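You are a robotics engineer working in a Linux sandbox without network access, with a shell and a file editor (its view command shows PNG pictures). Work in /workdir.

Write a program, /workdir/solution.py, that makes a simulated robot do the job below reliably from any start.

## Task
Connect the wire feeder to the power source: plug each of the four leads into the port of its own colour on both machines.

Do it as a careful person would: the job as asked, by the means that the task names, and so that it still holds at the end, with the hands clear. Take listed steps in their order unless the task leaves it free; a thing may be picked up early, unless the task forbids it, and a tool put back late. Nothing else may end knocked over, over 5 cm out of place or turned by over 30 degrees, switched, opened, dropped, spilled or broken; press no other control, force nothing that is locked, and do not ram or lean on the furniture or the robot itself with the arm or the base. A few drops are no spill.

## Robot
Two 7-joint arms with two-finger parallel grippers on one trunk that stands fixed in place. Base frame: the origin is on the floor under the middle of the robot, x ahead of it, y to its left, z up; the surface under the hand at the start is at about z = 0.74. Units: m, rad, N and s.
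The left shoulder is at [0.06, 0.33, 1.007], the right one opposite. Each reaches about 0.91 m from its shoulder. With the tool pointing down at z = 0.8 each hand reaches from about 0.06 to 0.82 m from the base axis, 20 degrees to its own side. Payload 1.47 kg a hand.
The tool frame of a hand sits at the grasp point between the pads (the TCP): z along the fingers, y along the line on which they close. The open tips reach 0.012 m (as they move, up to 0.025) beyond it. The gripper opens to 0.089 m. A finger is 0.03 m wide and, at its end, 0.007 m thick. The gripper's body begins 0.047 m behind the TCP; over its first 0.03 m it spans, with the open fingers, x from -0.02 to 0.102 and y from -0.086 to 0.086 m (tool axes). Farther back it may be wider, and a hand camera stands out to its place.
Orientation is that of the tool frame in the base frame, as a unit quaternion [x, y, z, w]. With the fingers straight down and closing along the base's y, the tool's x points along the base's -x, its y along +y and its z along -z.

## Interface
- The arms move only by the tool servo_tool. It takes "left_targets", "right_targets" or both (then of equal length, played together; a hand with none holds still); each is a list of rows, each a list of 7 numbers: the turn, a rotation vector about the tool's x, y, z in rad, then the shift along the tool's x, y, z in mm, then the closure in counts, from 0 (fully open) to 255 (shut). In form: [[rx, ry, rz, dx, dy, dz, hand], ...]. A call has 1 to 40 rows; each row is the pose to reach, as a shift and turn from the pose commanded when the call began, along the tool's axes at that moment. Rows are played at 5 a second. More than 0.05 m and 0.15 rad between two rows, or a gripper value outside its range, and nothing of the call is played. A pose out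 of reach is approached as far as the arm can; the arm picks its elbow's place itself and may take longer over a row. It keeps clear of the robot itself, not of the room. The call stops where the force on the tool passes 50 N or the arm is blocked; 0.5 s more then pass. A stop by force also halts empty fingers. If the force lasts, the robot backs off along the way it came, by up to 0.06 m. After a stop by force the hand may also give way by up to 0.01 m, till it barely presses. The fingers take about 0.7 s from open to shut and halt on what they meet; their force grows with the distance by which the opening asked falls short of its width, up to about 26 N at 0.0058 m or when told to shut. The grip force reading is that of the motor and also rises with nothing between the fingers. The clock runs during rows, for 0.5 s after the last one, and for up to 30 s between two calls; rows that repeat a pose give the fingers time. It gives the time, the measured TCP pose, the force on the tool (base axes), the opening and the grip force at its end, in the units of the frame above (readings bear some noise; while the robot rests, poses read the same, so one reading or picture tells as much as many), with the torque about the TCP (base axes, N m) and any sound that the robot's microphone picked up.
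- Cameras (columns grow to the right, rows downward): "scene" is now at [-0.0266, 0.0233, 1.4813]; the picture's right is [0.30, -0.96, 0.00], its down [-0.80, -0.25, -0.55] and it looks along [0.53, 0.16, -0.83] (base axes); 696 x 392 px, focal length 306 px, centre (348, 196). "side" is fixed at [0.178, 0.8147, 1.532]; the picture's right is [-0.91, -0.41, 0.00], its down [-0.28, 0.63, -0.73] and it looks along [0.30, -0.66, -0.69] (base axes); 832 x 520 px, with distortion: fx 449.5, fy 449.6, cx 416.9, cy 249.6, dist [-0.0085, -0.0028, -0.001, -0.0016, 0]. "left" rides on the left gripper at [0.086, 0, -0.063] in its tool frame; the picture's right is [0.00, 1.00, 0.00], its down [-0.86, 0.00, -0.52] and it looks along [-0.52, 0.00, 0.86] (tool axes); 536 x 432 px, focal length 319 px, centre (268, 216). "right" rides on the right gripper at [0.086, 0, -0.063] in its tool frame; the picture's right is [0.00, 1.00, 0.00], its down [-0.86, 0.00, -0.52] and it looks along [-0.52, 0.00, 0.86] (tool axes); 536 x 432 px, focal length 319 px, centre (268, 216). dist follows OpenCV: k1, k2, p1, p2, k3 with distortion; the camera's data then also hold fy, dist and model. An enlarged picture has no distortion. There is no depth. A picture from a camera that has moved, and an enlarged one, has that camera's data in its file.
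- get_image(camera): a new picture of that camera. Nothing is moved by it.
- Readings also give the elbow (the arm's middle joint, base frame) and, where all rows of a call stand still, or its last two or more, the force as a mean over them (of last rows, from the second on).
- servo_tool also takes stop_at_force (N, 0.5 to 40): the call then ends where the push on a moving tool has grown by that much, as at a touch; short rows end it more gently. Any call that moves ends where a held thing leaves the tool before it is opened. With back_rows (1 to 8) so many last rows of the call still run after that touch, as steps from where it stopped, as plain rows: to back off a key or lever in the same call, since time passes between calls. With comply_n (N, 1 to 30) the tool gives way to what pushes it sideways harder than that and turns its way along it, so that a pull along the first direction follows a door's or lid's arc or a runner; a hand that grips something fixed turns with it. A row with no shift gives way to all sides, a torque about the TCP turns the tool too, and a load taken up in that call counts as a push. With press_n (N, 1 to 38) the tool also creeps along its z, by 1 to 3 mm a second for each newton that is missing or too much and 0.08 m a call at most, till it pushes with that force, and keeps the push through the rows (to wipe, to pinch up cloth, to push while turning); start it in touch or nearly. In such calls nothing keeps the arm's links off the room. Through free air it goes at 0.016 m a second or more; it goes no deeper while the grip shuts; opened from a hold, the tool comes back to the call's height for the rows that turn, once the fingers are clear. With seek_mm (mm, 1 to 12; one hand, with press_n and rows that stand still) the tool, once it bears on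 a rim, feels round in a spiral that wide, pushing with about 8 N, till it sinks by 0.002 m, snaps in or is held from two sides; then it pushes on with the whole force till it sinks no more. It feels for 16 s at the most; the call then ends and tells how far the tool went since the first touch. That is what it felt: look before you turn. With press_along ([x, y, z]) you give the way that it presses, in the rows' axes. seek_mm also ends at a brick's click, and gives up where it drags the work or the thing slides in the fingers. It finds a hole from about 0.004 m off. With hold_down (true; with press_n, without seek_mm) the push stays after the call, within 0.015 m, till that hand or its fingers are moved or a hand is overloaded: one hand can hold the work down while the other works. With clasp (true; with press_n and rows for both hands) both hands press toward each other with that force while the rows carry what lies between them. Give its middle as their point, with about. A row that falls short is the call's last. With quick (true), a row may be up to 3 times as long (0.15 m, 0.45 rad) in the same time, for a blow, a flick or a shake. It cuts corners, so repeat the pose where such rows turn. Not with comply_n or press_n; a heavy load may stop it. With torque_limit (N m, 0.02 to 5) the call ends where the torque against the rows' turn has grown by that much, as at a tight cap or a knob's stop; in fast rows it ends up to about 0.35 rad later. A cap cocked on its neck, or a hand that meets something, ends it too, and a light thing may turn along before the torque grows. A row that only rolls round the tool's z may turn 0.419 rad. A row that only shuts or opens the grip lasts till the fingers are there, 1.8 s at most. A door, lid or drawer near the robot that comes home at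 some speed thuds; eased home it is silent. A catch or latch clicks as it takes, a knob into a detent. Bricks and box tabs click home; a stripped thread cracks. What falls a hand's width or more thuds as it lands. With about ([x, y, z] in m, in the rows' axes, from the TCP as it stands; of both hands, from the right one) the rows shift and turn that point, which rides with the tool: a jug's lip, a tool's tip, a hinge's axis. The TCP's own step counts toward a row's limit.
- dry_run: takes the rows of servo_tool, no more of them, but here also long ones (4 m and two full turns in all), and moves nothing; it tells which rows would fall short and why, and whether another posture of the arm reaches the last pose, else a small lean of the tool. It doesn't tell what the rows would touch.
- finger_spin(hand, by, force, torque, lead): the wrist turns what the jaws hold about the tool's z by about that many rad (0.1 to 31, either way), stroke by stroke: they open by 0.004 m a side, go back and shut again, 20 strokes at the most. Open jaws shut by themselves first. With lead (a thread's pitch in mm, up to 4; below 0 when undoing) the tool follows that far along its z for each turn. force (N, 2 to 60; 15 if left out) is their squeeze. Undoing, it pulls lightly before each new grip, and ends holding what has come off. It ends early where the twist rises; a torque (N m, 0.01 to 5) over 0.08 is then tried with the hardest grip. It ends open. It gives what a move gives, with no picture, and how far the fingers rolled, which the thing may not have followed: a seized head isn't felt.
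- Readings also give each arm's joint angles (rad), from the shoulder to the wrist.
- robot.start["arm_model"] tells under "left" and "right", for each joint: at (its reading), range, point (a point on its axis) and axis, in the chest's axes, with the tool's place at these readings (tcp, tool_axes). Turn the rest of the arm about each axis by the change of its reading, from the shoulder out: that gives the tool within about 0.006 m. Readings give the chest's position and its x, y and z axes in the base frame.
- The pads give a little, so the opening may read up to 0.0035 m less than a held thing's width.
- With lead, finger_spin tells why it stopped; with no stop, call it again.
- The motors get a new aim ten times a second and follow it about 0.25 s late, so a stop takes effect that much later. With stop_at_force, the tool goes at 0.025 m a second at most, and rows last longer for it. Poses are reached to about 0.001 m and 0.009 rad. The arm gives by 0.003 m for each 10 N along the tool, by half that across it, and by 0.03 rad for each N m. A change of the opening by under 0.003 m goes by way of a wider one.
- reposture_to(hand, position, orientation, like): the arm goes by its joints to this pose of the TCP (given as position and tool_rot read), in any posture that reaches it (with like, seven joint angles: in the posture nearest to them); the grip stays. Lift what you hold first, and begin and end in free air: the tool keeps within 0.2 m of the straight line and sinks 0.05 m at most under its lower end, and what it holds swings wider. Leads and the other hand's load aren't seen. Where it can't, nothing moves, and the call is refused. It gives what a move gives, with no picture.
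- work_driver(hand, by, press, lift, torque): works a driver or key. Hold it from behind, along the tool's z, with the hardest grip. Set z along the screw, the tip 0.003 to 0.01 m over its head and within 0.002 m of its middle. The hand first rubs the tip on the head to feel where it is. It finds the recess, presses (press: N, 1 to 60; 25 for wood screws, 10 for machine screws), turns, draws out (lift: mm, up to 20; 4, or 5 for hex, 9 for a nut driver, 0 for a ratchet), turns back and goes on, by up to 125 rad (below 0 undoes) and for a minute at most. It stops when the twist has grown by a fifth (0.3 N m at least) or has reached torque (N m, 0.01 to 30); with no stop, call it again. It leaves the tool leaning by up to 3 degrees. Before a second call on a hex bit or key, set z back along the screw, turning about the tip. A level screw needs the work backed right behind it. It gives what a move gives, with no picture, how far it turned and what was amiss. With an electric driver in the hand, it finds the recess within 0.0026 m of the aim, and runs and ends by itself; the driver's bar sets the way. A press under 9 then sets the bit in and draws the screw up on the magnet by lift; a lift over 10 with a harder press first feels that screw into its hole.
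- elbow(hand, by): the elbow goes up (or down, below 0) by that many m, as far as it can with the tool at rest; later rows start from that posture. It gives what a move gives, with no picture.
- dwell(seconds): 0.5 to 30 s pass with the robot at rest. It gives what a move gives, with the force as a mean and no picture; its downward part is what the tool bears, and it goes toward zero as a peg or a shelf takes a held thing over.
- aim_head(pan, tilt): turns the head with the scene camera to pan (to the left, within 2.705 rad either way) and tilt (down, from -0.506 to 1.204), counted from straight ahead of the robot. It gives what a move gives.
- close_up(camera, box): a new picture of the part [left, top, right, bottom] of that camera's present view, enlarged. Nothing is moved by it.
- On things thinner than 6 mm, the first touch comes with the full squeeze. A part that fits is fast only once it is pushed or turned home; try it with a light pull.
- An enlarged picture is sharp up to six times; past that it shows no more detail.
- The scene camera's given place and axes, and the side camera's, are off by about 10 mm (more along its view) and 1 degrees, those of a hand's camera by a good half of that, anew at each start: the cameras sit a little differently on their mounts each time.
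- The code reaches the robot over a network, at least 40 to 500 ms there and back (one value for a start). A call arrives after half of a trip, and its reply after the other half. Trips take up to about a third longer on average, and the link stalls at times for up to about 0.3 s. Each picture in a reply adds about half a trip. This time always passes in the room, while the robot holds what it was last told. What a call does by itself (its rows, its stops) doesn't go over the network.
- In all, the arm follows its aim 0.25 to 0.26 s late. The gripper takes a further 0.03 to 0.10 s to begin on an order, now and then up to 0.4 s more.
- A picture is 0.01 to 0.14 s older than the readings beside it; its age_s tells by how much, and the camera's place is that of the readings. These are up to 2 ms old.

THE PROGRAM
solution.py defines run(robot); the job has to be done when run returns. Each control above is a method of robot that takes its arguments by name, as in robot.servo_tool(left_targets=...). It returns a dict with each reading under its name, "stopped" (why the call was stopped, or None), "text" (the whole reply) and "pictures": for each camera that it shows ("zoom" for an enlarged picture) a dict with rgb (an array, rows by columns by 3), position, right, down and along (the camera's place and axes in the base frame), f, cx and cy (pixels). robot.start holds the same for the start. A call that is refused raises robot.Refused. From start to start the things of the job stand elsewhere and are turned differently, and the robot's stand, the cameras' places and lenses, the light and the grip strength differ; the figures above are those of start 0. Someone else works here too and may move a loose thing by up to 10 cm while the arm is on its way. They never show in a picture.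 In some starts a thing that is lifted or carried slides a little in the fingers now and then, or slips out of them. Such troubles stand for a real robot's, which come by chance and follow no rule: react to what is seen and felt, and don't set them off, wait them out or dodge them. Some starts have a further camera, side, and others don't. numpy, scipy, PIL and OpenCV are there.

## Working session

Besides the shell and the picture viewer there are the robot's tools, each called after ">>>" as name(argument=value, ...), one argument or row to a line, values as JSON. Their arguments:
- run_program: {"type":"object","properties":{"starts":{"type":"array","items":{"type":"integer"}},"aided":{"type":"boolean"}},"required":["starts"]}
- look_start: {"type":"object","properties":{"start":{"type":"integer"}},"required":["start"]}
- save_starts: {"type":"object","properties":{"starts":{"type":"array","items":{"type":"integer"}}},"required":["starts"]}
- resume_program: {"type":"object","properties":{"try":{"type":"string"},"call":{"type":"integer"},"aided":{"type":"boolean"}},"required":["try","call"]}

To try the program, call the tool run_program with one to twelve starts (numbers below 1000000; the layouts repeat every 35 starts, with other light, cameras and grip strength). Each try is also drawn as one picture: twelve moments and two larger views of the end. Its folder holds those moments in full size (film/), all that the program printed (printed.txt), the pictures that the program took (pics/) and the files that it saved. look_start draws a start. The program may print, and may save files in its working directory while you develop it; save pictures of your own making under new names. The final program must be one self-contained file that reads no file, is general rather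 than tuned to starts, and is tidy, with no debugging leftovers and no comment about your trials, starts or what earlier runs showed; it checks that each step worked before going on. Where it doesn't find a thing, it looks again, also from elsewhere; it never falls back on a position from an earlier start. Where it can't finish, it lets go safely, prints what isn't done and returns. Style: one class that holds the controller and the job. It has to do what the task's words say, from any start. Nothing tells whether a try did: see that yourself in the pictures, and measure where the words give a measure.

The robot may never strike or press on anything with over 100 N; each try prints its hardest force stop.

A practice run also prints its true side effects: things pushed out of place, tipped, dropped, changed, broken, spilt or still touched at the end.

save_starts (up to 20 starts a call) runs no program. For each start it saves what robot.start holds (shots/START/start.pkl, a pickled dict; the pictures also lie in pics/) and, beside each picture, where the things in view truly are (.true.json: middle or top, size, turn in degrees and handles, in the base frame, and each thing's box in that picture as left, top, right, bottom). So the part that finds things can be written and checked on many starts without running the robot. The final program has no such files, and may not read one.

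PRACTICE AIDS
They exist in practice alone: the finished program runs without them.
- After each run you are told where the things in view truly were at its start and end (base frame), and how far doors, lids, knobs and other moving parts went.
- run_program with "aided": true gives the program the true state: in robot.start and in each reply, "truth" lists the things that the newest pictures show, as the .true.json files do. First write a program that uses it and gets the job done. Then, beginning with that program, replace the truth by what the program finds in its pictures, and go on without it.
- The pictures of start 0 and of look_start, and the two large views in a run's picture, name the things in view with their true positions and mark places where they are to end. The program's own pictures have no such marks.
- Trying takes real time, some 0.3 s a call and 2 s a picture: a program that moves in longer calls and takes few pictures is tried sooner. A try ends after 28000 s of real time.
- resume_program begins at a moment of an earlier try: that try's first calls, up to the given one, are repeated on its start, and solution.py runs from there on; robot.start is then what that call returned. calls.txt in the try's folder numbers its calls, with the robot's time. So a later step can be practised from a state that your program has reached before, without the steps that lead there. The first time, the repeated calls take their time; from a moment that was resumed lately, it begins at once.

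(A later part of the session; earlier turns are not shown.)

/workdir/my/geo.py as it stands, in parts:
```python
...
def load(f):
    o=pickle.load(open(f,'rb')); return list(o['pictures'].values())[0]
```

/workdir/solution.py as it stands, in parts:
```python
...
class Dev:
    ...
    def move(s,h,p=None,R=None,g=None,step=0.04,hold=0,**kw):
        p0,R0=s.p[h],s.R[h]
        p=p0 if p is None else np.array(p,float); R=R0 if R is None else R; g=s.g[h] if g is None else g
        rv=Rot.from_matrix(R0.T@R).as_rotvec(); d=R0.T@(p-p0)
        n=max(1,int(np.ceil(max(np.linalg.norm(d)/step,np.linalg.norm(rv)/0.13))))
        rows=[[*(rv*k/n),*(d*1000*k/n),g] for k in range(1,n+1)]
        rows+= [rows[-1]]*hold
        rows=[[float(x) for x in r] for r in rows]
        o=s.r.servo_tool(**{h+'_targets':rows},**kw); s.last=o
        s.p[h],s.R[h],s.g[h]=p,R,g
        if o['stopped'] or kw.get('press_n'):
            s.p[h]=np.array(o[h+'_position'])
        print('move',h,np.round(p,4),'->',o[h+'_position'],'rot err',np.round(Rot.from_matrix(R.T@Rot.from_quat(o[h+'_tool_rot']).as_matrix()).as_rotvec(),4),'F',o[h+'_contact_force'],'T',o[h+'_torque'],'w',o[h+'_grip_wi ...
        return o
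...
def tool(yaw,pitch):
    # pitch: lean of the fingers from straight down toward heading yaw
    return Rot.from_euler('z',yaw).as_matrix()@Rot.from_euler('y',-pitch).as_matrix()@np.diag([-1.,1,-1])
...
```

View /workdir/my/m1.png

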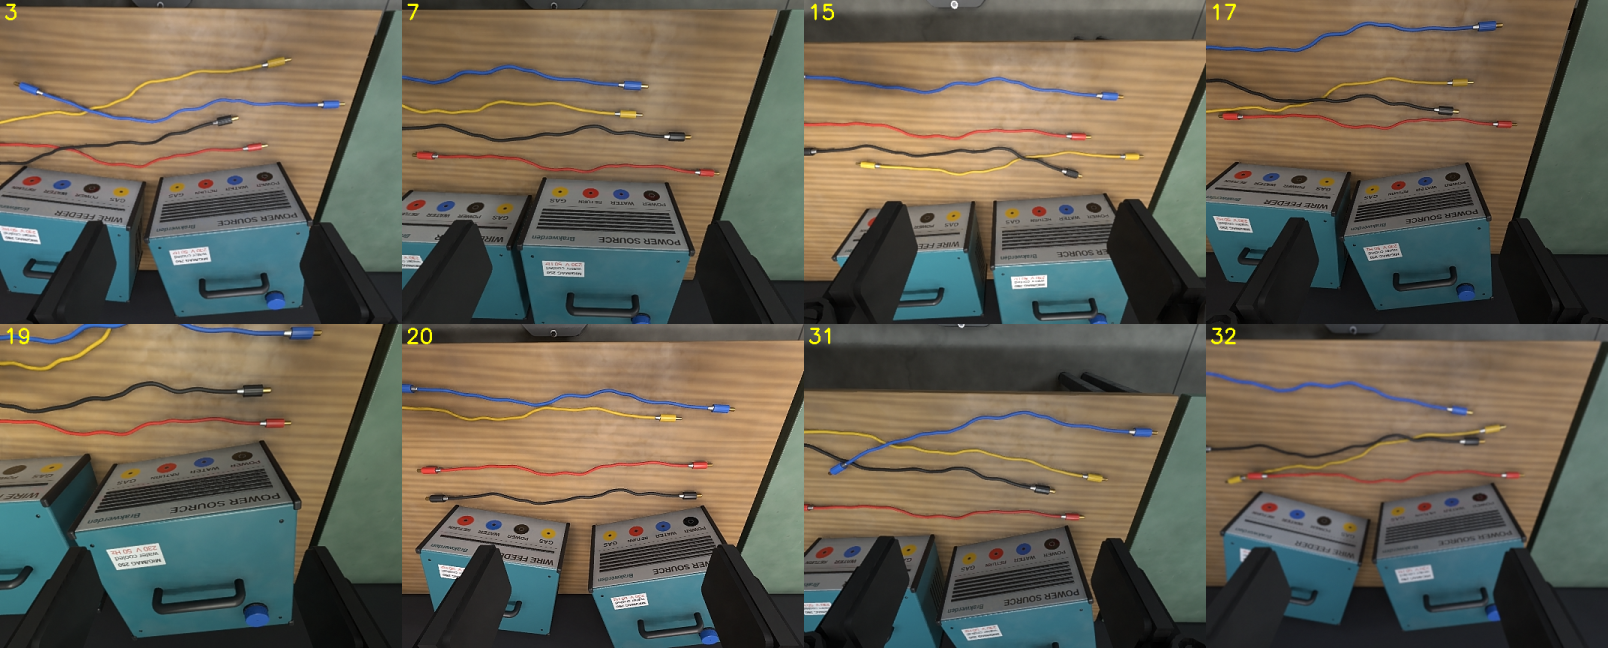

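```bash
cd /workdir; mkdir -p src; cat > src/p0_head.py <<'E'
"""Plug four leads into the ports of their own colour on two machines."""
import itertools
from types import SimpleNamespace as Record

import cv2
import numpy as np
from scipy import ndimage, optimize
from scipy.spatial import cKDTree
from scipy.spatial.transform import Rotation

HANDS = {"left": 1, "right": -1}
UP = np.array([0.0, 0.0, 1.0])
NOMINAL_TABLE = 0.74

# A plug is a ferrule, a barrel and a pin; its place is the middle of its barrel.
COLOURS = ("red", "yellow", "blue", "black")
BARREL_RADIUS = {"red": 0.0075, "yellow": 0.007, "blue": 0.0075, "black": 0.009}
PIN_RADIUS = {"red": 0.003, "yellow": 0.0025, "blue": 0.003, "black": 0.004}
BARREL_HALF = 0.015
PIN_LENGTH = 0.012
PLUG_HALF = BARREL_HALF + PIN_LENGTH
CABLE_LENGTH = 0.55

# A machine is a box with a row of four port discs on its front panel.
PORT_HEIGHT = 0.05
PORT_PITCH = 0.064
PORT_RADIUS = 0.017
MACHINE_HALF_WIDTH = 0.14
MACHINE_DEPTH = 0.26
MACHINE_HEIGHT = 0.23

# The hand, in tool axes. The heel is the corner of the fingertips that is lowest in a leaning grasp.
CAMERA_PLACE = np.array([0.086, 0.0, -0.063])
CAMERA_TILT = 0.544
HEEL = np.array([-0.015, 0.0, 0.0247])
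OPENINGS = (0.0, 0.0056, 0.0118, 0.0188, 0.0257, 0.0371, 0.0536, 0.0718, 0.0887)
CLOSURES = (255, 240, 220, 200, 180, 150, 100, 50, 0)
WIDE = OPENINGS[-1]


def unit(vector):
    return vector / np.linalg.norm(vector)


def heading(yaw, rise=0.0):
    """The unit vector with this compass angle and this angle over the horizontal."""
    return np.array([np.cos(yaw) * np.cos(rise), np.sin(yaw) * np.cos(rise), np.sin(rise)])


def wrap(angle):
    return (angle + np.pi) % (2 * np.pi) - np.pi


def hand_axes(yaw, lean, roll=0.0):
    """Tool axes with the camera toward yaw, the fingers leaning that way, rolled about that way."""
    return Rotation.from_euler("ZXY", [yaw, roll, -lean]).as_matrix() @ np.diag([1.0, -1.0, -1.0])


class LeadPlugger:
    """The controller of both arms, and the job that it does."""

    def __init__(self, robot):
        self.robot = robot
        self.readings = robot.start
        self.aim = {hand: self.pose(hand) for hand in HANDS}
        self.opening = {hand: WIDE for hand in HANDS}
        self.mount = {camera: np.zeros(6) for camera in ("scene", *HANDS)}
        self.table = NOMINAL_TABLE
        self.machines = []

E
cat > src/p1_ctrl.py <<'E'
    # ---------------------------------------------------------------- controller

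    def pose(self, hand):
        """The measured place and axes of a tool."""
        return (np.array(self.readings[hand + "_position"], float),
                Rotation.from_quat(self.readings[hand + "_tool_rot"]).as_matrix())

    def force(self, hand):
        return np.array(self.readings[hand + "_contact_force"], float)

    def heard(self, sound):
        return any(line.startswith("heard") and sound in line for line in self.readings["text"].splitlines())

    @staticmethod
    def apart(first, second):
        """The distance and the angle between two poses."""
        return np.linalg.norm(first[0] - second[0]), Rotation.from_matrix(first[1].T @ second[1]).magnitude()

    def subdivide(self, path, step, turn):
        """Poses at most a step and a turn apart along a path, without its first one."""
        poses = []
        for begin, end in zip(path, path[1:]):
            distance, angle = self.apart(begin, end)
            count = max(1, int(np.ceil(max(distance / step, angle / turn))))
            swing = Rotation.from_matrix(begin[1].T @ end[1]).as_rotvec()
            for part in np.arange(1, count + 1) / count:
                poses.append((begin[0] + part * (end[0] - begin[0]),
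                              begin[1] @ Rotation.from_rotvec(part * swing).as_matrix()))
        return poses

    def rows(self, hand, poses):
        place, axes = self.aim[hand]
        closure = int(round(np.interp(self.opening[hand], OPENINGS, CLOSURES)))
        return {hand + "_targets": [[*Rotation.from_matrix(axes.T @ turn).as_rotvec().tolist(),
                                     *(1000 * axes.T @ (goal - place)).tolist(), closure]
                                    for goal, turn in poses]}

    def move(self, hand, *path, step=0.04, turn=0.13, rest=1, **options):
        """Take a tool through the poses of a path. Tells whether it came to the end."""
        poses = self.subdivide([self.aim[hand], *path], step, turn)
        poses += poses[-1:] * rest
        for first in range(0, len(poses), 40):
            part = poses[first:first + 40]
            self.readings = self.robot.servo_tool(**self.rows(hand, part), **options)
            measured = self.pose(hand)
            if self.readings["stopped"] or "press_n" in options:
                if "row's line" in self.readings["text"]:
                    line = self.subdivide([self.aim[hand], *part], 0.0003, 0.01)
                    measured = min(line, key=lambda pose: np.dot(self.apart(pose, measured), (1.0, 0.05)))
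                self.aim[hand] = measured
                return False
            self.aim[hand] = part[-1]
        return True

    def reaches(self, hand, *path):
        """Whether the arm can follow a path from where it is."""
        poses = self.subdivide([self.aim[hand], *path], 0.2, 0.5)
        try:
            return "every row is in reach" in self.robot.dry_run(**self.rows(hand, poses))["text"]
        except self.robot.Refused:
            return False

    def set_opening(self, hand, width):
        """Open or shut the fingers on the spot. Gives the opening that they came to."""
        self.opening[hand] = width
        self.move(hand, self.aim[hand], rest=2)
        return self.readings[hand + "_grip_width"]

    def reposture(self, hand, pose):
        """Go to a pose in free air by the joints, with the elbow upright and the wrist in mid-range."""
        try:
            self.readings = self.robot.reposture_to(
                hand=hand, position=pose[0].tolist(), like=[0.0, -0.4, 0.0, 1.9, 0.0, 1.4, 0.0],
                orientation=Rotation.from_matrix(pose[1]).as_quat().tolist())
        except self.robot.Refused:
            return False
        arrived = self.apart(pose, self.pose(hand))[0] < 0.005
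        self.aim[hand] = pose if arrived else self.pose(hand)
        return arrived

E
cat > src/p2_cam.py <<'E'
    # ------------------------------------------------------------------- cameras

    def view(self, camera, picture):
        return Record(camera=camera, rgb=np.asarray(picture["rgb"], np.float32), f=picture["f"],
                      centre=np.array([picture["cx"], picture["cy"]]) - 0.5,
                      place=np.array(picture["position"], float),
                      axes=np.column_stack([picture["right"], picture["down"], picture["along"]]))

    def look(self, camera, box=None):
        """A new view from a camera, of the whole picture or of a box in it."""
        if box is None:
            return self.view(camera, self.robot.get_image(camera=camera)["pictures"][camera])
        return self.view(camera, self.robot.close_up(camera=camera, box=[int(b) for b in box])["pictures"]["zoom"])

    def eye(self, view):
        """The place and axes of a view's camera, corrected for how it sits on its mount."""
        mount = self.mount[view.camera]
        return view.place + view.axes @ mount[:3], view.axes @ Rotation.from_rotvec(mount[3:]).as_matrix()

    def project(self, view, points):
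        place, axes = self.eye(view)
        local = (points - place) @ axes
        return view.centre + view.f * local[..., :2] / np.maximum(local[..., 2:], 1e-3)

    def cast(self, view, pixel, height):
        """Where the ray of a pixel meets a level plane."""
        place, axes = self.eye(view)
        ray = axes @ np.append((pixel - view.centre) / view.f, 1.0)
        return place + ray * (height - place[2]) / min(ray[2], -1e-3)

    def sample(self, view, points, image=None):
        """The picture's values at a grid of points in the room; NaN outside the picture."""
        pixels = np.clip(self.project(view, points), -1e4, 1e4).astype(np.float32)
        return cv2.remap(view.rgb if image is None else image, pixels[..., 0], pixels[..., 1],
                         cv2.INTER_LINEAR, borderValue=(np.nan,) * 4)

    @staticmethod
    def tint(rgb, colour):
        """From 0 to 1, how clearly pixels are red, yellow or blue, whatever their brightness."""
        red, green, blue = np.moveaxis(np.log(rgb + 8.0), -1, 0)
        warm, sunny = red - green, green - blue
        if colour == "red":
            excess = warm - 0.3 * np.maximum(sunny, 0) - 0.48
        elif colour == "yellow":
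            excess = np.minimum(sunny - np.maximum(warm, 0.15) - 0.45, 0.65 - warm)
        else:
            excess = np.minimum(-sunny - 0.2, 0.05 - warm)
        return np.clip(0.5 + excess / 0.4, 0, 1)

E
cat > src/p3_mach.py <<'E'
    # ------------------------------------------------------------------ machines

    @staticmethod
    def panel_axes(machine):
        """The way into a machine's ports, and the way to the left along its panel."""
        return heading(machine.yaw), heading(machine.yaw + np.pi / 2)

    def port(self, machine, colour):
        return machine.middle + self.panel_axes(machine)[1] * PORT_PITCH * (machine.order.index(colour) - 1.5)

    def rings(self, machine, middle, radii, count):
        """Points on circles in a panel, by direction and radius."""
        angles = np.linspace(0, 2 * np.pi, count, endpoint=False)
        spokes = np.outer(np.cos(angles), self.panel_axes(machine)[1]) + np.outer(np.sin(angles), UP)
        return middle + spokes[:, None, :] * np.asarray(radii)[None, :, None]

    def discs(self, view, colour):
        """Places at port height of the blobs that have a port's colour, size and shape."""
        mask = (self.tint(cv2.GaussianBlur(view.rgb, (0, 0), 0.7), colour) > 0.6).astype(np.uint8)
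        places = []
        for outline in cv2.findContours(mask, cv2.RETR_EXTERNAL, cv2.CHAIN_APPROX_NONE)[0]:
            middle, sides, _ = cv2.minAreaRect(outline)
            place = self.cast(view, np.array(middle), self.table + PORT_HEIGHT)
            diameter = 2 * PORT_RADIUS * view.f / ((place - view.place) @ view.axes[:, 2])
            if 0.6 < (max(sides) + 1) / diameter < 1.5 and (min(sides) + 1) / diameter > 0.25:
                places.append(place)
        return places

    def panels(self, view):
        """The machines whose whole row of ports a view shows, roughly placed."""
        bright, found = COLOURS[:3], []
        for places in itertools.product(*(self.discs(view, colour) for colour in bright)):
            places = np.array(places)
            first, last = places[np.argmin(places[:, 1])], places[np.argmax(places[:, 1])]
            if not 1.7 < np.linalg.norm(last - first) / PORT_PITCH < 3.3:
                continue
            left = unit(last - first)
            slots = np.rint((places - first) @ left / PORT_PITCH).astype(int)
            origins = places - np.outer(slots, left) * PORT_PITCH
            if len(set(slots)) < 3 or np.abs(origins - origins.mean(0)).max() > 0.008:
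                continue
            for spare in set(range(slots.max() - 3, 4)) - set(slots):
                row = dict(zip([*slots, spare], COLOURS))
                machine = Record(middle=origins.mean(0) + left * PORT_PITCH * (min(row) + 1.5),
                                 yaw=np.arctan2(-left[0], left[1]), order=[row[slot] for slot in sorted(row)],
                                 plugged=set())
                black = self.spot_port(view, machine, "black", 0.008)
                if black is not None:
                    light = self.sample(view, self.rings(machine, black, (0.01, 0.026), 8)).mean(-1)
                    if np.all(light[[0, 4, 5, 6, 7], 1] > 1.2 * light[:, 0].mean()):
                        found.append(machine)
        return found

    def port_likeness(self, rgb, colour):
        """From 0 to 1, how much a patch of a panel looks like the disc of a port."""
        if colour != "black":
            return self.tint(rgb, colour)
        light = rgb.max(-1)
        return np.clip(1.6 - 1.8 * light / (np.nanpercentile(light, 75) + 1), 0, 1)

    def spot_port(self, view, machine, colour, reach):
        """The point of a panel, within reach of where a port should be, that most looks like its middle."""
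        cell, left = 0.001, self.panel_axes(machine)[1]
        border = int(1.3 * PORT_RADIUS / cell)
        steps = cell * np.arange(-border - int(reach / cell), border + int(reach / cell) + 1)
        grid = self.port(machine, colour) + steps[None, :, None] * left + steps[:, None, None] * UP
        patch = self.sample(view, grid)
        if np.isnan(patch).mean() > 0.4:
            return None
        radius = cell * np.hypot(*np.mgrid[-border:border + 1, -border:border + 1])
        disc, rim = radius < PORT_RADIUS, (radius >= PORT_RADIUS) & (radius < border * cell)
        match = cv2.matchTemplate(np.nan_to_num(self.port_likeness(patch, colour)).astype(np.float32),
                                  (disc / disc.sum() - rim / rim.sum()).astype(np.float32), cv2.TM_CCORR)
        row, column = np.unravel_index(match.argmax(), match.shape)
        return grid[row + border, column + border] if match.max() > 0.25 else None

    def sight_port(self, view, machine, colour, reach):
        """The pixel of a port's middle, from a fit to the edge of its disc; None if it isn't in plain view."""
        middle = self.spot_port(view, machine, colour, reach)
        if middle is None:
            return None
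        radii = PORT_RADIUS + np.linspace(-0.004, 0.004, 81)
        angles = np.linspace(0, 2 * np.pi, 72, endpoint=False)
        shape = np.column_stack([np.cos(angles), np.sin(angles), np.ones(72), np.cos(2 * angles), np.sin(2 * angles)])
        for _ in range(2):
            spokes = self.sample(view, self.rings(machine, middle, radii, 72))
            if np.isnan(spokes).any():
                return None
            inner, outer = spokes[:, :12].mean(1), spokes[:, -12:].mean(1)
            contrast = np.median(inner - outer, axis=0)
            strength = (inner - outer) @ contrast
            inside = (spokes - outer[:, None]) @ contrast / np.maximum(strength, 1.0)[:, None]
            edge = radii[0] + np.clip(2 * inside - 0.5, 0, 1).mean(1) * np.ptp(radii)
            plain = strength > 0.5 * contrast @ contrast
            good = plain
            for limit in (0.0015, 0.0008, 0.0005):
                if good.sum() < 50:
                    return None
                fit = np.linalg.lstsq(shape[good], edge[good], rcond=None)[0]
                good = plain & (np.abs(shape @ fit - edge) < limit)
            middle = middle + fit[0] * self.panel_axes(machine)[1] + fit[1] * UP
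        return self.project(view, middle)

    def port_sightings(self, views, machines, reach):
        return [(view, machine, colour, pixel) for view in views for machine in machines for colour in COLOURS
                if (pixel := self.sight_port(view, machine, colour, reach)) is not None]

    def calibrate(self, views):
        """Fit the cameras' mounts, the machines' places and the table's height to the ports in the views.

        Gives for each hand how unsure the place of its camera still is, in m.
        """
        def misses(values):
            self.mount.update(zip(HANDS, values[:12].reshape(2, 6)))
            self.table = values[12]
            for machine, (x, y, yaw) in zip(self.machines, values[13:].reshape(2, 3)):
                machine.middle, machine.yaw = np.array([x, y, self.table + PORT_HEIGHT]), yaw
            pixels = [(self.project(view, self.port(machine, colour)) - pixel) / 0.15
                      for view, machine, colour, pixel in sightings]
            return np.concatenate([*pixels, values[:12] / np.tile([0.02] * 3 + [0.04] * 3, 2),
                                   (values[12:] - guess[12:]) / 0.2])

        for reach in (0.03, 0.006):
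            sightings = self.port_sightings(views, self.machines, reach)
            guess = np.concatenate([*(self.mount[hand] for hand in HANDS), [self.table],
                                    *([*machine.middle[:2], machine.yaw] for machine in self.machines)])
            fit = optimize.least_squares(misses, guess, x_scale=0.01, loss="soft_l1", f_scale=2.0)
            misses(fit.x)
        spread = np.sqrt(np.diag(np.linalg.pinv(fit.jac.T @ fit.jac)))
        self.log('calib', len(sightings), 'rms px', 0.15 * np.sqrt(np.mean(fit.fun[:2 * len(sightings)] ** 2)), 'x', fit.x, 'sd', spread)  # DEV
        return dict(zip(HANDS, (spread[:3].max(), spread[6:9].max())))

    def note_machines(self, view):
        for machine in self.panels(view):
            if all(np.linalg.norm(machine.middle - known.middle) > 0.2 for known in self.machines):
                self.machines.append(machine)
        self.machines.sort(key=lambda machine: -machine.middle[1])
        return len(self.machines) == 2

    def find_machines(self):
        """Find both machines with the head's camera: ahead, enlarged, and then to either side."""
        for pan, tilt in ((0.1, 0.85), (0.5, 0.85), (-0.35, 0.85), (0.1, 0.55), (0.1, 1.15)):
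            self.readings = self.robot.aim_head(pan=pan, tilt=tilt)
            height, width = self.robot.start["pictures"]["scene"]["rgb"].shape[:2]
            for margin in (0.27, 0.15):
                box = np.array([margin, margin, 1 - margin, 1 - margin]) * [width, height, width, height]
                if self.note_machines(self.look("scene", box)):
                    return True
        return False

    @staticmethod
    def viewpoint(target, axes, distance, above=0.0):
        """The pose with these axes whose camera sees a target at a distance, an angle above its middle."""
        ray = np.array([-np.sin(CAMERA_TILT - above), 0.0, np.cos(CAMERA_TILT - above)])
        return target - axes @ (CAMERA_PLACE + distance * ray), axes

    def tour(self, hand, machine, stations):
        """Views of a machine's panel from those of the stations that the hand can take."""
        views = []
        for yaw, lean, roll, distance, above in stations:
            axes = hand_axes(machine.yaw + HANDS[hand] * yaw, lean, HANDS[hand] * roll)
            pose = self.viewpoint(machine.middle, axes, distance, above)
            if self.path_clearance([self.aim[hand], pose], WIDE) > 0.03 and self.reaches(hand, pose):
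                if self.move(hand, pose, rest=3):
                    views.append(self.look(hand))
            else: self.log('station skipped', hand, yaw, lean, self.path_clearance([self.aim[hand], pose], WIDE))  # DEV
        return views

E
cat > src/p4_tmp.py <<'E'
    @staticmethod
    def hand_points(opening):
        """Points on the outline of a hand and its wrist, in tool axes."""
        half = opening / 2
        boxes = [((-0.016, 0.016), half + 0.007, (0.0, 0.025)), ((-0.016, 0.016), half + 0.02, (-0.03, 0.015)),
                 ((-0.008, 0.008), 0.055 + 0.7 * half, (-0.07, -0.04)), ((-0.024, 0.024), 0.052, (-0.1, -0.047)),
                 ((-0.04, 0.04), 0.052, (-0.19, -0.1)), ((-0.058, 0.0), 0.018, (-0.123, -0.084)),
                 ((0.07, 0.112), 0.02, (-0.105, -0.075)), ((0.07, 0.102), 0.02, (-0.075, -0.062))]
        points = [point for x, y, z in boxes
                  for point in itertools.product(np.linspace(*x, 3), (-y, 0.0, y), np.linspace(*z, 4))]
        points += [(radius * np.cos(angle), radius * np.sin(angle), z) for angle in np.arange(16) * np.pi / 8
                   for radius, z in ((0.06, -0.2), (0.075, -0.23), (0.08, -0.26), (0.075, -0.3))]
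        return np.array(points)

    def machine_distance(self, points):
        """How far points are from the nearer machine; below 0 inside of it."""
        distances = []
        for machine in self.machines:
            local = (points - machine.middle) @ np.column_stack([*self.panel_axes(machine), UP])
            half = np.array([MACHINE_DEPTH / 2, MACHINE_HALF_WIDTH, MACHINE_HEIGHT])
            beyond = np.abs(local - [MACHINE_DEPTH / 2 - 0.003, 0.0, -PORT_HEIGHT]) - half
            distances.append(np.linalg.norm(np.maximum(beyond, 0), axis=-1) + np.minimum(beyond.max(-1), 0))
        return np.min(distances, axis=0)

    def path_clearance(self, path, opening):
        """How near a hand comes to the machines along a path."""
        outline = self.hand_points(opening)
        poses = [path[0], *self.subdivide(path, 0.015, 0.08)]
        return self.machine_distance(np.array([place + outline @ axes.T for place, axes in poses])).min()

    def log(self, *a):
        print(f"[{self.readings['clock']}]", *[np.round(x, 4).tolist() if isinstance(x, (np.ndarray, float, np.floating)) else x for x in a])

    def park_pose(self, hand):
        return np.array([0.33, 0.42 * HANDS[hand], 1.12]), hand_axes(0.0, 0.26)

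    def run(self):
        import pickle
        views = [self.view(hand, self.robot.start["pictures"][hand]) for hand in HANDS]
        for hand in HANDS:
            self.log('park', self.reposture(hand, self.park_pose(hand)), self.readings[hand + '_joint angles'])
        self.log(self.find_machines(), self.machines)
        stations = [(0.0, 0.5, 0.0, 0.36, 0.42), (0.7, 0.95, 0.3, 0.3, 0.3), (0.35, 1.2, -0.2, 0.25, 0.0), (0.0, 0.8, 0.0, 0.22, 0.4), (-0.6, 1.0, -0.3, 0.3, 0.1)]
        for hand, machine in zip(HANDS, self.machines):
            views += self.tour(hand, machine, stations)
            self.move(hand, self.park_pose(hand))
            self.log('park', self.readings[hand + '_joint angles'], self.reposture(hand, self.park_pose(hand)), self.readings[hand + '_joint angles'])
        import copy; rough = copy.deepcopy(self.machines)
        self.log(self.calibrate(views), self.machines)
        mid = np.mean([m.middle for m in self.machines], 0)
        over = []
        for hand in HANDS:
            axes = hand_axes(0.0, 0.26)
            self.move(hand, (np.array([mid[0] - 0.12, mid[1] + 0.24 * HANDS[hand], self.table + 0.42]) - axes @ CAMERA_PLACE, axes), rest=3)
            over.append(self.look(hand))
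        truth = self.robot.get_image(camera='scene').get('truth', []) + self.robot.get_image(camera='side').get('truth', [])
        for v in views + over: v.rgb = v.rgb.astype(np.uint8)
        pickle.dump(dict(views=views, over=over, truth=truth, rough=rough, machines=self.machines, mount=self.mount, table=self.table), open('data.pkl', 'wb'))


def run(robot):
    LeadPlugger(robot).run()
E
cat src/p0_head.py src/p1_ctrl.py src/p2_cam.py src/p3_mach.py src/p4_tmp.py > solution.py
cat > my/a.py <<'E'
import sys; sys.path[:0]=['my','.']
import pickle, numpy as np, solution as S
for i in range(35):
    s=pickle.load(open(f'shots/{i}/start.pkl','rb'))
    J=S.LeadPlugger(S.Record(start=s))
    print(i,end=' ')
    for c in ('scene','left','right'):
        ms=J.panels(J.view(c,s['pictures'][c]))
        print(c[0],[(*np.round(m.middle[:2],3).tolist(),round(np.degrees(m.yaw)),''.join(o[2] for o in m.order)) for m in sorted(ms,key=lambda m:-m.middle[1])] if c=='scene' else len(ms),end=' ')
    print()
E
python3 my/a.py
```

```text
0 s [(0.587, 0.309, -1, 'ldua'), (0.591, 0.001, -18, 'dual')] l 2 r 1 
1 s [(0.691, 0.264, 9, 'ldua'), (0.662, -0.067, 2, 'dual')] l 2 r 1 
2 s [(0.65, 0.174, 9, 'ldua'), (0.626, -0.14, -3, 'dual')] l 2 r 1 
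3 s [(0.549, 0.181, 9, 'ldua'), (0.562, -0.128, -9, 'dual')] l 2 r 1 
4 s [(0.578, 0.254, 1, 'ldua'), (0.57, -0.063, 6, 'dual')] l 1 r 1 
5 s [(0.618, 0.187, 19, 'ldua'), (0.619, -0.12, -3, 'dual')] l 2 r 1 
6 s [(0.611, 0.215, -4, 'ldua'), (0.635, -0.119, -3, 'dual')] l 2 r 1 
7 s [(0.595, 0.192, -4, 'ldua'), (0.629, -0.129, -3, 'dual')] l 2 r 2 
8 s [(0.635, 0.246, 11, 'ldua'), (0.605, -0.049, -13, 'dual')] l 2 r 1 
9 s [(0.574, 0.284, 0, 'ldua'), (0.539, -0.045, -7, 'dual')] l 1 r 1 
10 s [(0.53, 0.191, 1, 'ldua'), (0.546, -0.108, -3, 'dual')] l 2 r 2 
11 s [(0.595, 0.239, 8, 'ldua'), (0.586, -0.078, 0, 'dual')] l 2 r 1 
12 s [(0.623, 0.191, 8, 'ldua'), (0.666, -0.124, -3, 'dual')] l 2 r 1 
13 s [(0.533, 0.253, 18, 'ldua'), (0.52, -0.045, -7, 'dual')] l 2 r 1 
14 s [(0.602, 0.247, 10, 'ldua'), (0.612, 0.184, 10, 'aldu'), (0.602, -0.057, 0, 'dual')] l 2 r 1 
15 s [(0.651, 0.287, 4, 'ldua')] l 1 r 1 
16 s [(0.537, 0.187, -1, 'ldua'), (0.542, -0.138, -15, 'dual')] l 2 r 1 
17 s [(0.595, 0.19, 13, 'ldua'), (0.609, 0.128, 13, 'aldu'), (0.587, -0.114, -4, 'dual')] l 2 r 2 
18 s [(0.52, 0.284, -3, 'ldua'), (0.52, -0.043, -4, 'dual')] l 1 r 1 
19 s [(0.504, 0.19, 8, 'ldua'), (0.507, -0.138, 2, 'dual')] l 1 r 1 
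20 s [(0.641, 0.322, 14, 'ldua'), (0.635, -0.019, -12, 'dual')] l 2 r 1 
21 s [(0.595, 0.201, -2, 'ldua'), (0.637, -0.108, -19, 'dual')] l 2 r 1 
22 s [(0.576, 0.297, 3, 'ldua'), (0.545, -0.031, -2, 'dual')] l 2 r 1 
23 s [(0.577, 0.342, 12, 'ldua'), (0.566, 0.013, -11, 'dual')] l 2 r 1 
24 s [(0.566, 0.264, 9, 'ldua'), (0.582, -0.032, -23, 'dual')] l 1 r 1 
25 s [(0.524, 0.245, -6, 'ldua'), (0.525, -0.083, 0, 'dual')] l 2 r 1 
26 s [(0.544, 0.175, -2, 'ldua'), (0.515, -0.149, -10, 'dual')] l 2 r 1 
27 s [(0.515, 0.217, 17, 'ldua'), (0.551, -0.094, -4, 'dual')] l 2 r 1 
28 s [(0.728, 0.293, 15, 'ldua'), (0.759, -0.053, 4, 'dual')] l 2 r 2 
29 s [(0.571, 0.3, -6, 'ldua'), (0.613, -0.022, 1, 'dual')] l 2 r 1 
30 s [(0.62, 0.313, 5, 'ldua'), (0.585, -0.003, -4, 'dual')] l 2 r 1 
31 s [(0.657, 0.174, 16, 'ldua')] l 1 r 1 
32 s [(0.551, 0.292, 11, 'ldua'), (0.592, -0.017, -19, 'dual')] l 2 r 1 
33 s [(0.707, 0.177, 0, 'ldua'), (0.673, -0.123, -3, 'dual')] l 2 r 2 
34 s [(0.551, 0.205, 11, 'ldua'), (0.558, -0.111, 2, 'dual')] l 1 r 1 
```

```bash
cd /workdir; python3 - <<'E'
p='src/p3_mach.py'; s=open(p).read()
a=s.index("            for spare in set(range"); b=s.index("        return found\n\n    def port_likeness")
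s=s[:a]+'''            rivals = []
            for spare in set(range(slots.max() - 3, 4)) - set(slots):
                row = dict(zip([*slots, spare], COLOURS))
                machine = Record(middle=origins.mean(0) + left * PORT_PITCH * (min(row) + 1.5),
                                 yaw=np.arctan2(-left[0], left[1]), order=[row[slot] for slot in sorted(row)],
                                 plugged=set())
                light = self.sample(view, self.rings(machine, self.port(machine, "black"), (0.009, 0.024), 24)).max(-1)
                contrast = np.percentile(light[:, 1], 15) / (np.percentile(light[:, 0], 80) + 1)
                if contrast > 1.1:
                    rivals.append((contrast, machine))
            if rivals:
                found.append(max(rivals, key=lambda rival: rival[0])[1])
'''+s[b:]
open(p,'w').write(s)
E
cat src/p0_head.py src/p1_ctrl.py src/p2_cam.py src/p3_mach.py src/p4_tmp.py > solution.py; python3 my/a.py | awk '{n=gsub(/ldua/,""); m=gsub(/dual/,""); k=gsub(/\(/,""); printf "%s:%d%d%d ",$1,n,m,k}'
```

```text
0:112 1:011 2:112 3:112 4:112 5:112 6:011 7:112 8:112 9:112 10:112 11:112 12:112 13:112 14:112 15:101 16:112 17:112 18:112 19:112 20:112 21:112 22:112 23:112 24:112 25:112 26:112 27:112 28:112 29:011 30:112 31:101 32:112 33:112 34:112 
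```

>>> run_program(
  starts=[19,28,32],
  aided=true,
)

```text
start 19: the program ran to its end; ended at 71 s after 44 calls; force stops 0; side effects: none; picture: runs/006_start19/film.png
truly, at the start (base frame, m): blue water hose middle [0.32, 0.051, 0.745]; blue plug middle [0.322, 0.353, 0.747], turned 1.0 degrees; blue plug middle [0.323, -0.252, 0.747], turned -179.0 degrees; yellow gas hose middle [0.32, 0.054, 0.743]; yellow plug middle [0.256, 0.344, 0.747], turned 4.0 degrees; yellow plug middle [0.383, -0.238, 0.747], turned -169.0 degrees; black power cable middle [0.412, -0.009, 0.744]; black plug middle [0.399, 0.293, 0.749], turned 2.0 degrees; black plug middle [0.42, -0.311, 0.749], turned -178.0 degrees; red return hose middle [0.457, 0.034, 0.744]; red plug middle [0.452, 0.336, 0.747], turned 1.0 degrees; red plug middle [0.457, -0.267, 0.747], turned -180.0 degrees; power source middle [0.638, 0.204, 0.855], turned -80.0 degrees; wire feeder middle [0.651, -0.131, 0.835], turned -86.0 degrees
truly, at the end (base frame, m): blue water hose middle [0.32, 0.051, 0.745]; blue plug middle [0.322, 0.353, 0.747], turned 1.0 degrees; blue plug middle [0.323, -0.252, 0.747], turned -179.0 degrees; yellow gas hose middle [0.32, 0.054, 0.743]; yellow plug middle [0.256, 0.344, 0.747], turned 4.0 degrees; yellow plug middle [0.383, -0.238, 0.747], turned -169.0 degrees; black power cable middle [0.412, -0.009, 0.744]; black plug middle [0.399, 0.293, 0.749], turned 2.0 degrees; black plug middle [0.42, -0.311, 0.749], turned -178.0 degrees; red return hose middle [0.457, 0.034, 0.744]; red plug middle [0.452, 0.336, 0.747], turned 1.0 degrees; red plug middle [0.457, -0.267, 0.747], turned -180.0 degrees; power source middle [0.638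, 0.204, 0.855], turned -80.0 degrees; wire feeder middle [0.651, -0.131, 0.835], turned -86.0 degrees
truly, parts that move: white sample box lid flap turns from 90 (shut) to 0 (open) degrees: 0 at the start, 0 to 0 on the way, 0 at the end
[3.4] park True [-0.436, -0.845, 0.017, 2.347, 0.119, 1.405, -0.429]
[6.7] park True [-0.452, -0.848, 0.024, 2.351, 0.129, 1.403, -0.436]
[8.0] True [namespace(middle=array([0.49953121, 0.19424672, 0.79      ]), yaw=np.float64(0.15718989593162153), order=['yellow', 'red', 'blue', 'black'], plugged=set()), namespace(middle=array([ 0.50366092, -0.13204475,  0.79      ]), yaw=np.float64(0.04403251862781713), order=['red', 'blue', 'black', 'yellow'], plugged=set())]
[36.7] park [-0.639, -0.333, 0.141, 1.909, -2.962, -1.333, 2.625] True [-0.452, -0.85, 0.026, 2.353, 0.131, 1.4, -0.443]
[63.3] park [-0.475, -0.328, 0.037, 1.906, -3.018, -1.328, 2.688] True [-0.452, -0.85, 0.026, 2.353, 0.129, 1.403, -0.433]
[63.3] calib 60 rms px 0.1153 x [0.0005, -0.003, 0.0026, -0.0122, 0.0055, 0.0002, 0.0039, -0.0019, 0.0083, 0.0028, 0.0042, -0.0092, 0.7401, 0.5102, 0.183, 0.1704, 0.5217, -0.1391, 0.0633] sd [0.0001, 0.0002, 0.0001, 0.0005, 0.0004, 0.0004, 0.0001, 0.0002, 0.0001, 0.0004, 0.0003, 0.0003, 0.0001, 0.0, 0.0001, 0.0005, 0.0001, 0.0001, 0.0006]
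[63.3] {'left': np.float64(0.00015604854823375738), 'right': np.float64(0.00015557090947395337)} [namespace(middle=array([0.51015326, 0.18299734, 0.79014024]), yaw=np.float64(0.17040884064918196), order=['yellow', 'red', 'blue', 'black'], plugged=set()), namespace(middle=array([ 0.5216793 , -0.13907241,  0.79014024]), yaw=np.float64(0.06327536557496821), order=['red', 'blue', 'black', 'yellow'], plugged=set())]

start 28: the program ran to its end; ended at 59 s after 44 calls; force stops 0; side effects: none; picture: runs/006_start28/film.png
truly, at the start (base frame, m): blue water hose middle [0.412, -0.016, 0.744]; blue plug middle [0.388, 0.285, 0.747], turned 5.0 degrees; blue plug middle [0.437, -0.317, 0.747], turned -175.0 degrees; yellow gas hose middle [0.546, 0.026, 0.743]; yellow plug middle [0.58, 0.326, 0.747], turned -6.0 degrees; yellow plug middle [0.513, -0.274, 0.747], turned 174.0 degrees; black power cable middle [0.56, 0.123, 0.746]; black plug middle [0.544, 0.423, 0.749], turned -1.0 degrees; black plug middle [0.57, -0.178, 0.749], turned 180.0 degrees; red return hose middle [0.632, 0.095, 0.744]; red plug middle [0.627, 0.397, 0.747], turned 0.0 degrees; red plug middle [0.631, -0.207, 0.747], turned -180.0 degrees
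truly, at the end (base frame, m): blue water hose middle [0.412, -0.016, 0.744]; blue plug middle [0.388, 0.285, 0.747], turned 5.0 degrees; blue plug middle [0.437, -0.317, 0.747], turned -175.0 degrees; yellow gas hose middle [0.546, 0.026, 0.743]; yellow plug middle [0.58, 0.326, 0.747], turned -6.0 degrees; yellow plug middle [0.513, -0.274, 0.747], turned 174.0 degrees; black power cable middle [0.56, 0.123, 0.746]; black plug middle [0.544, 0.423, 0.749], turned -1.0 degrees; black plug middle [0.57, -0.178, 0.749], turned 180.0 degrees; red return hose middle [0.632, 0.095, 0.744]; red plug middle [0.627, 0.397, 0.747], turned 0.0 degrees; red plug middle [0.631, -0.207, 0.747], turned -180.0 degrees; power source middle [0.818, 0.302, 0.855], turned -75.0 degrees; wire feeder middle [0.851, -0.057, 0.835], turned -86.0 degrees
[3.0] park True [-0.447, -0.846, 0.021, 2.347, 0.127, 1.407, -0.436]
[6.1] park True [-0.449, -0.846, 0.023, 2.351, 0.127, 1.403, -0.435]
[7.3] True [namespace(middle=array([0.72735234, 0.2939027 , 0.79      ]), yaw=np.float64(0.2524174712462816), order=['yellow', 'red', 'blue', 'black'], plugged=set()), namespace(middle=array([ 0.75753405, -0.05289164,  0.79      ]), yaw=np.float64(0.06179941741057606), order=['red', 'blue', 'black', 'yellow'], plugged=set())]
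[29.4] park [-1.831, -0.661, 0.74, 1.979, -2.47, -1.569, 1.998] True [-0.447, -0.852, 0.024, 2.354, 0.127, 1.398, -0.435]
[52.8] park [-1.408, -0.464, 0.6, 1.939, -2.69, -1.426, 2.274] True [-0.449, -0.845, 0.024, 2.349, 0.127, 1.403, -0.436]
[52.8] calib 8 rms px 0.0136 x [0.0, 0.0, 0.0, -0.0002, 0.006, 0.0036, -0.0, -0.0, 0.0, 0.0, 0.0, 0.0, 0.7425, 0.7076, 0.2686, 0.2681, 0.7392, -0.0655, 0.0728] sd [0.0198, 0.0198, 0.0199, 0.036, 0.0201, 0.0328, 0.02, 0.02, 0.02, 0.04, 0.04, 0.04, 0.0255, 0.026, 0.0258, 0.0389, 0.0271, 0.0266, 0.0384]
[52.8] {'left': np.float64(0.0198746413178763), 'right': np.float64(0.020000000000000007)} [namespace(middle=array([0.70762766, 0.26864856, 0.7925078 ]), yaw=np.float64(0.2680754772512221), order=['yellow', 'red', 'blue', 'black'], plugged=set()), namespace(middle=array([ 0.73924339, -0.06551768,  0.7925078 ]), yaw=np.float64(0.07276930454452518), order=['red', 'blue', 'black', 'yellow'], plugged=set())]

start 32: the program ran to its end; ended at 61 s after 41 calls; force stops 0; side effects: none; picture: runs/006_start32/film.png
truly, at the start (base frame, m): blue water hose middle [0.324, 0.03, 0.744]; blue plug middle [0.369, 0.328, 0.747], turned -8.0 degrees; blue plug middle [0.28, -0.269, 0.747], turned 172.0 degrees; yellow gas hose middle [0.467, 0.106, 0.743]; yellow plug middle [0.407, 0.402, 0.747], turned 11.0 degrees; yellow plug middle [0.533, -0.189, 0.747], turned -166.0 degrees; black power cable middle [0.448, 0.062, 0.746]; black plug middle [0.434, 0.362, 0.749], turned -1.0 degrees; black plug middle [0.453, -0.239, 0.749], turned 179.0 degrees; red return hose middle [0.523, 0.169, 0.744]; red plug middle [0.518, 0.471, 0.747], turned -1.0 degrees; red plug middle [0.518, -0.133, 0.755], turned 177.0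 degrees; wire feeder middle [0.737, -0.052, 0.835], turned -109.0 degrees
truly, at the end (base frame, m): blue water hose middle [0.324, 0.03, 0.744]; blue plug middle [0.369, 0.328, 0.747], turned -8.0 degrees; blue plug middle [0.28, -0.269, 0.747], turned 172.0 degrees; yellow gas hose middle [0.467, 0.106, 0.743]; yellow plug middle [0.407, 0.402, 0.747], turned 11.0 degrees; yellow plug middle [0.533, -0.189, 0.747], turned -166.0 degrees; black power cable middle [0.448, 0.062, 0.746]; black plug middle [0.434, 0.362, 0.749], turned -1.0 degrees; black plug middle [0.453, -0.239, 0.749], turned 179.0 degrees; red return hose middle [0.523, 0.169, 0.744]; red plug middle [0.518, 0.471, 0.747], turned -1.0 degrees; red plug middle [0.518, -0.133, 0.755], turned 177.0 degrees; power source middle [0.7, 0.321, 0.855], turned -78.0 degrees; wire feeder middle [0.737, -0.052, 0.835], turned -109.0 degrees
truly, parts that move: white sample box lid flap turns from 90 (shut) to 0 (open) degrees: 0 at the start, 0 to 0 on the way, 0 at the end; white sample box left lid wing turns from 90 (shut) to 0 (open) degrees: 0 at the start, 0 to 0 on the way, 0 at the end
[3.0] park True [-0.449, -0.846, 0.026, 2.349, 0.127, 1.403, -0.433]
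[6.1] park True [-0.452, -0.853, 0.026, 2.356, 0.129, 1.398, -0.436]
[7.3] True [namespace(middle=array([0.54847506, 0.29067465, 0.79      ]), yaw=np.float64(0.21075441014017204), order=['yellow', 'red', 'blue', 'black'], plugged=set()), namespace(middle=array([ 0.58978031, -0.01703004,  0.79      ]), yaw=np.float64(-0.3188930040901716), order=['red', 'blue', 'black', 'yellow'], plugged=set())]
[31.9] park [-0.415, -0.326, -0.005, 1.908, -3.03, -1.325, 2.71] True [-0.45, -0.846, 0.028, 2.349, 0.126, 1.403, -0.436]
[35.7] station skipped right 0.7 0.95 -0.0246
[54.5] park [-0.993, -0.368, 0.379, 1.923, -2.852, -1.354, 2.485] True [-0.452, -0.848, 0.024, 2.351, 0.131, 1.401, -0.435]
[54.5] calib 58 rms px 0.2106 x [0.0053, -0.0017, 0.0088, -0.0086, 0.0023, -0.0052, 0.0022, 0.0021, -0.0072, -0.0054, -0.0008, -0.0158, 0.7404, 0.5727, 0.2932, 0.2131, 0.6133, -0.0109, -0.3259] sd [0.0002, 0.0002, 0.0001, 0.0004, 0.0004, 0.0004, 0.0002, 0.0002, 0.0001, 0.0006, 0.0004, 0.0004, 0.0001, 0.0001, 0.0001, 0.0006, 0.0001, 0.0001, 0.0007]
[54.5] {'left': np.float64(0.00018912461305901397), 'right': np.float64(0.00021434216273481511)} [namespace(middle=array([0.57267536, 0.29323401, 0.79044701]), yaw=np.float64(0.21305226536189276), order=['yellow', 'red', 'blue', 'black'], plugged=set()), namespace(middle=array([ 0.61327113, -0.01088894,  0.79044701]), yaw=np.float64(-0.32586769710776675), order=['red', 'blue', 'black', 'yellow'], plugged=set())]
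```

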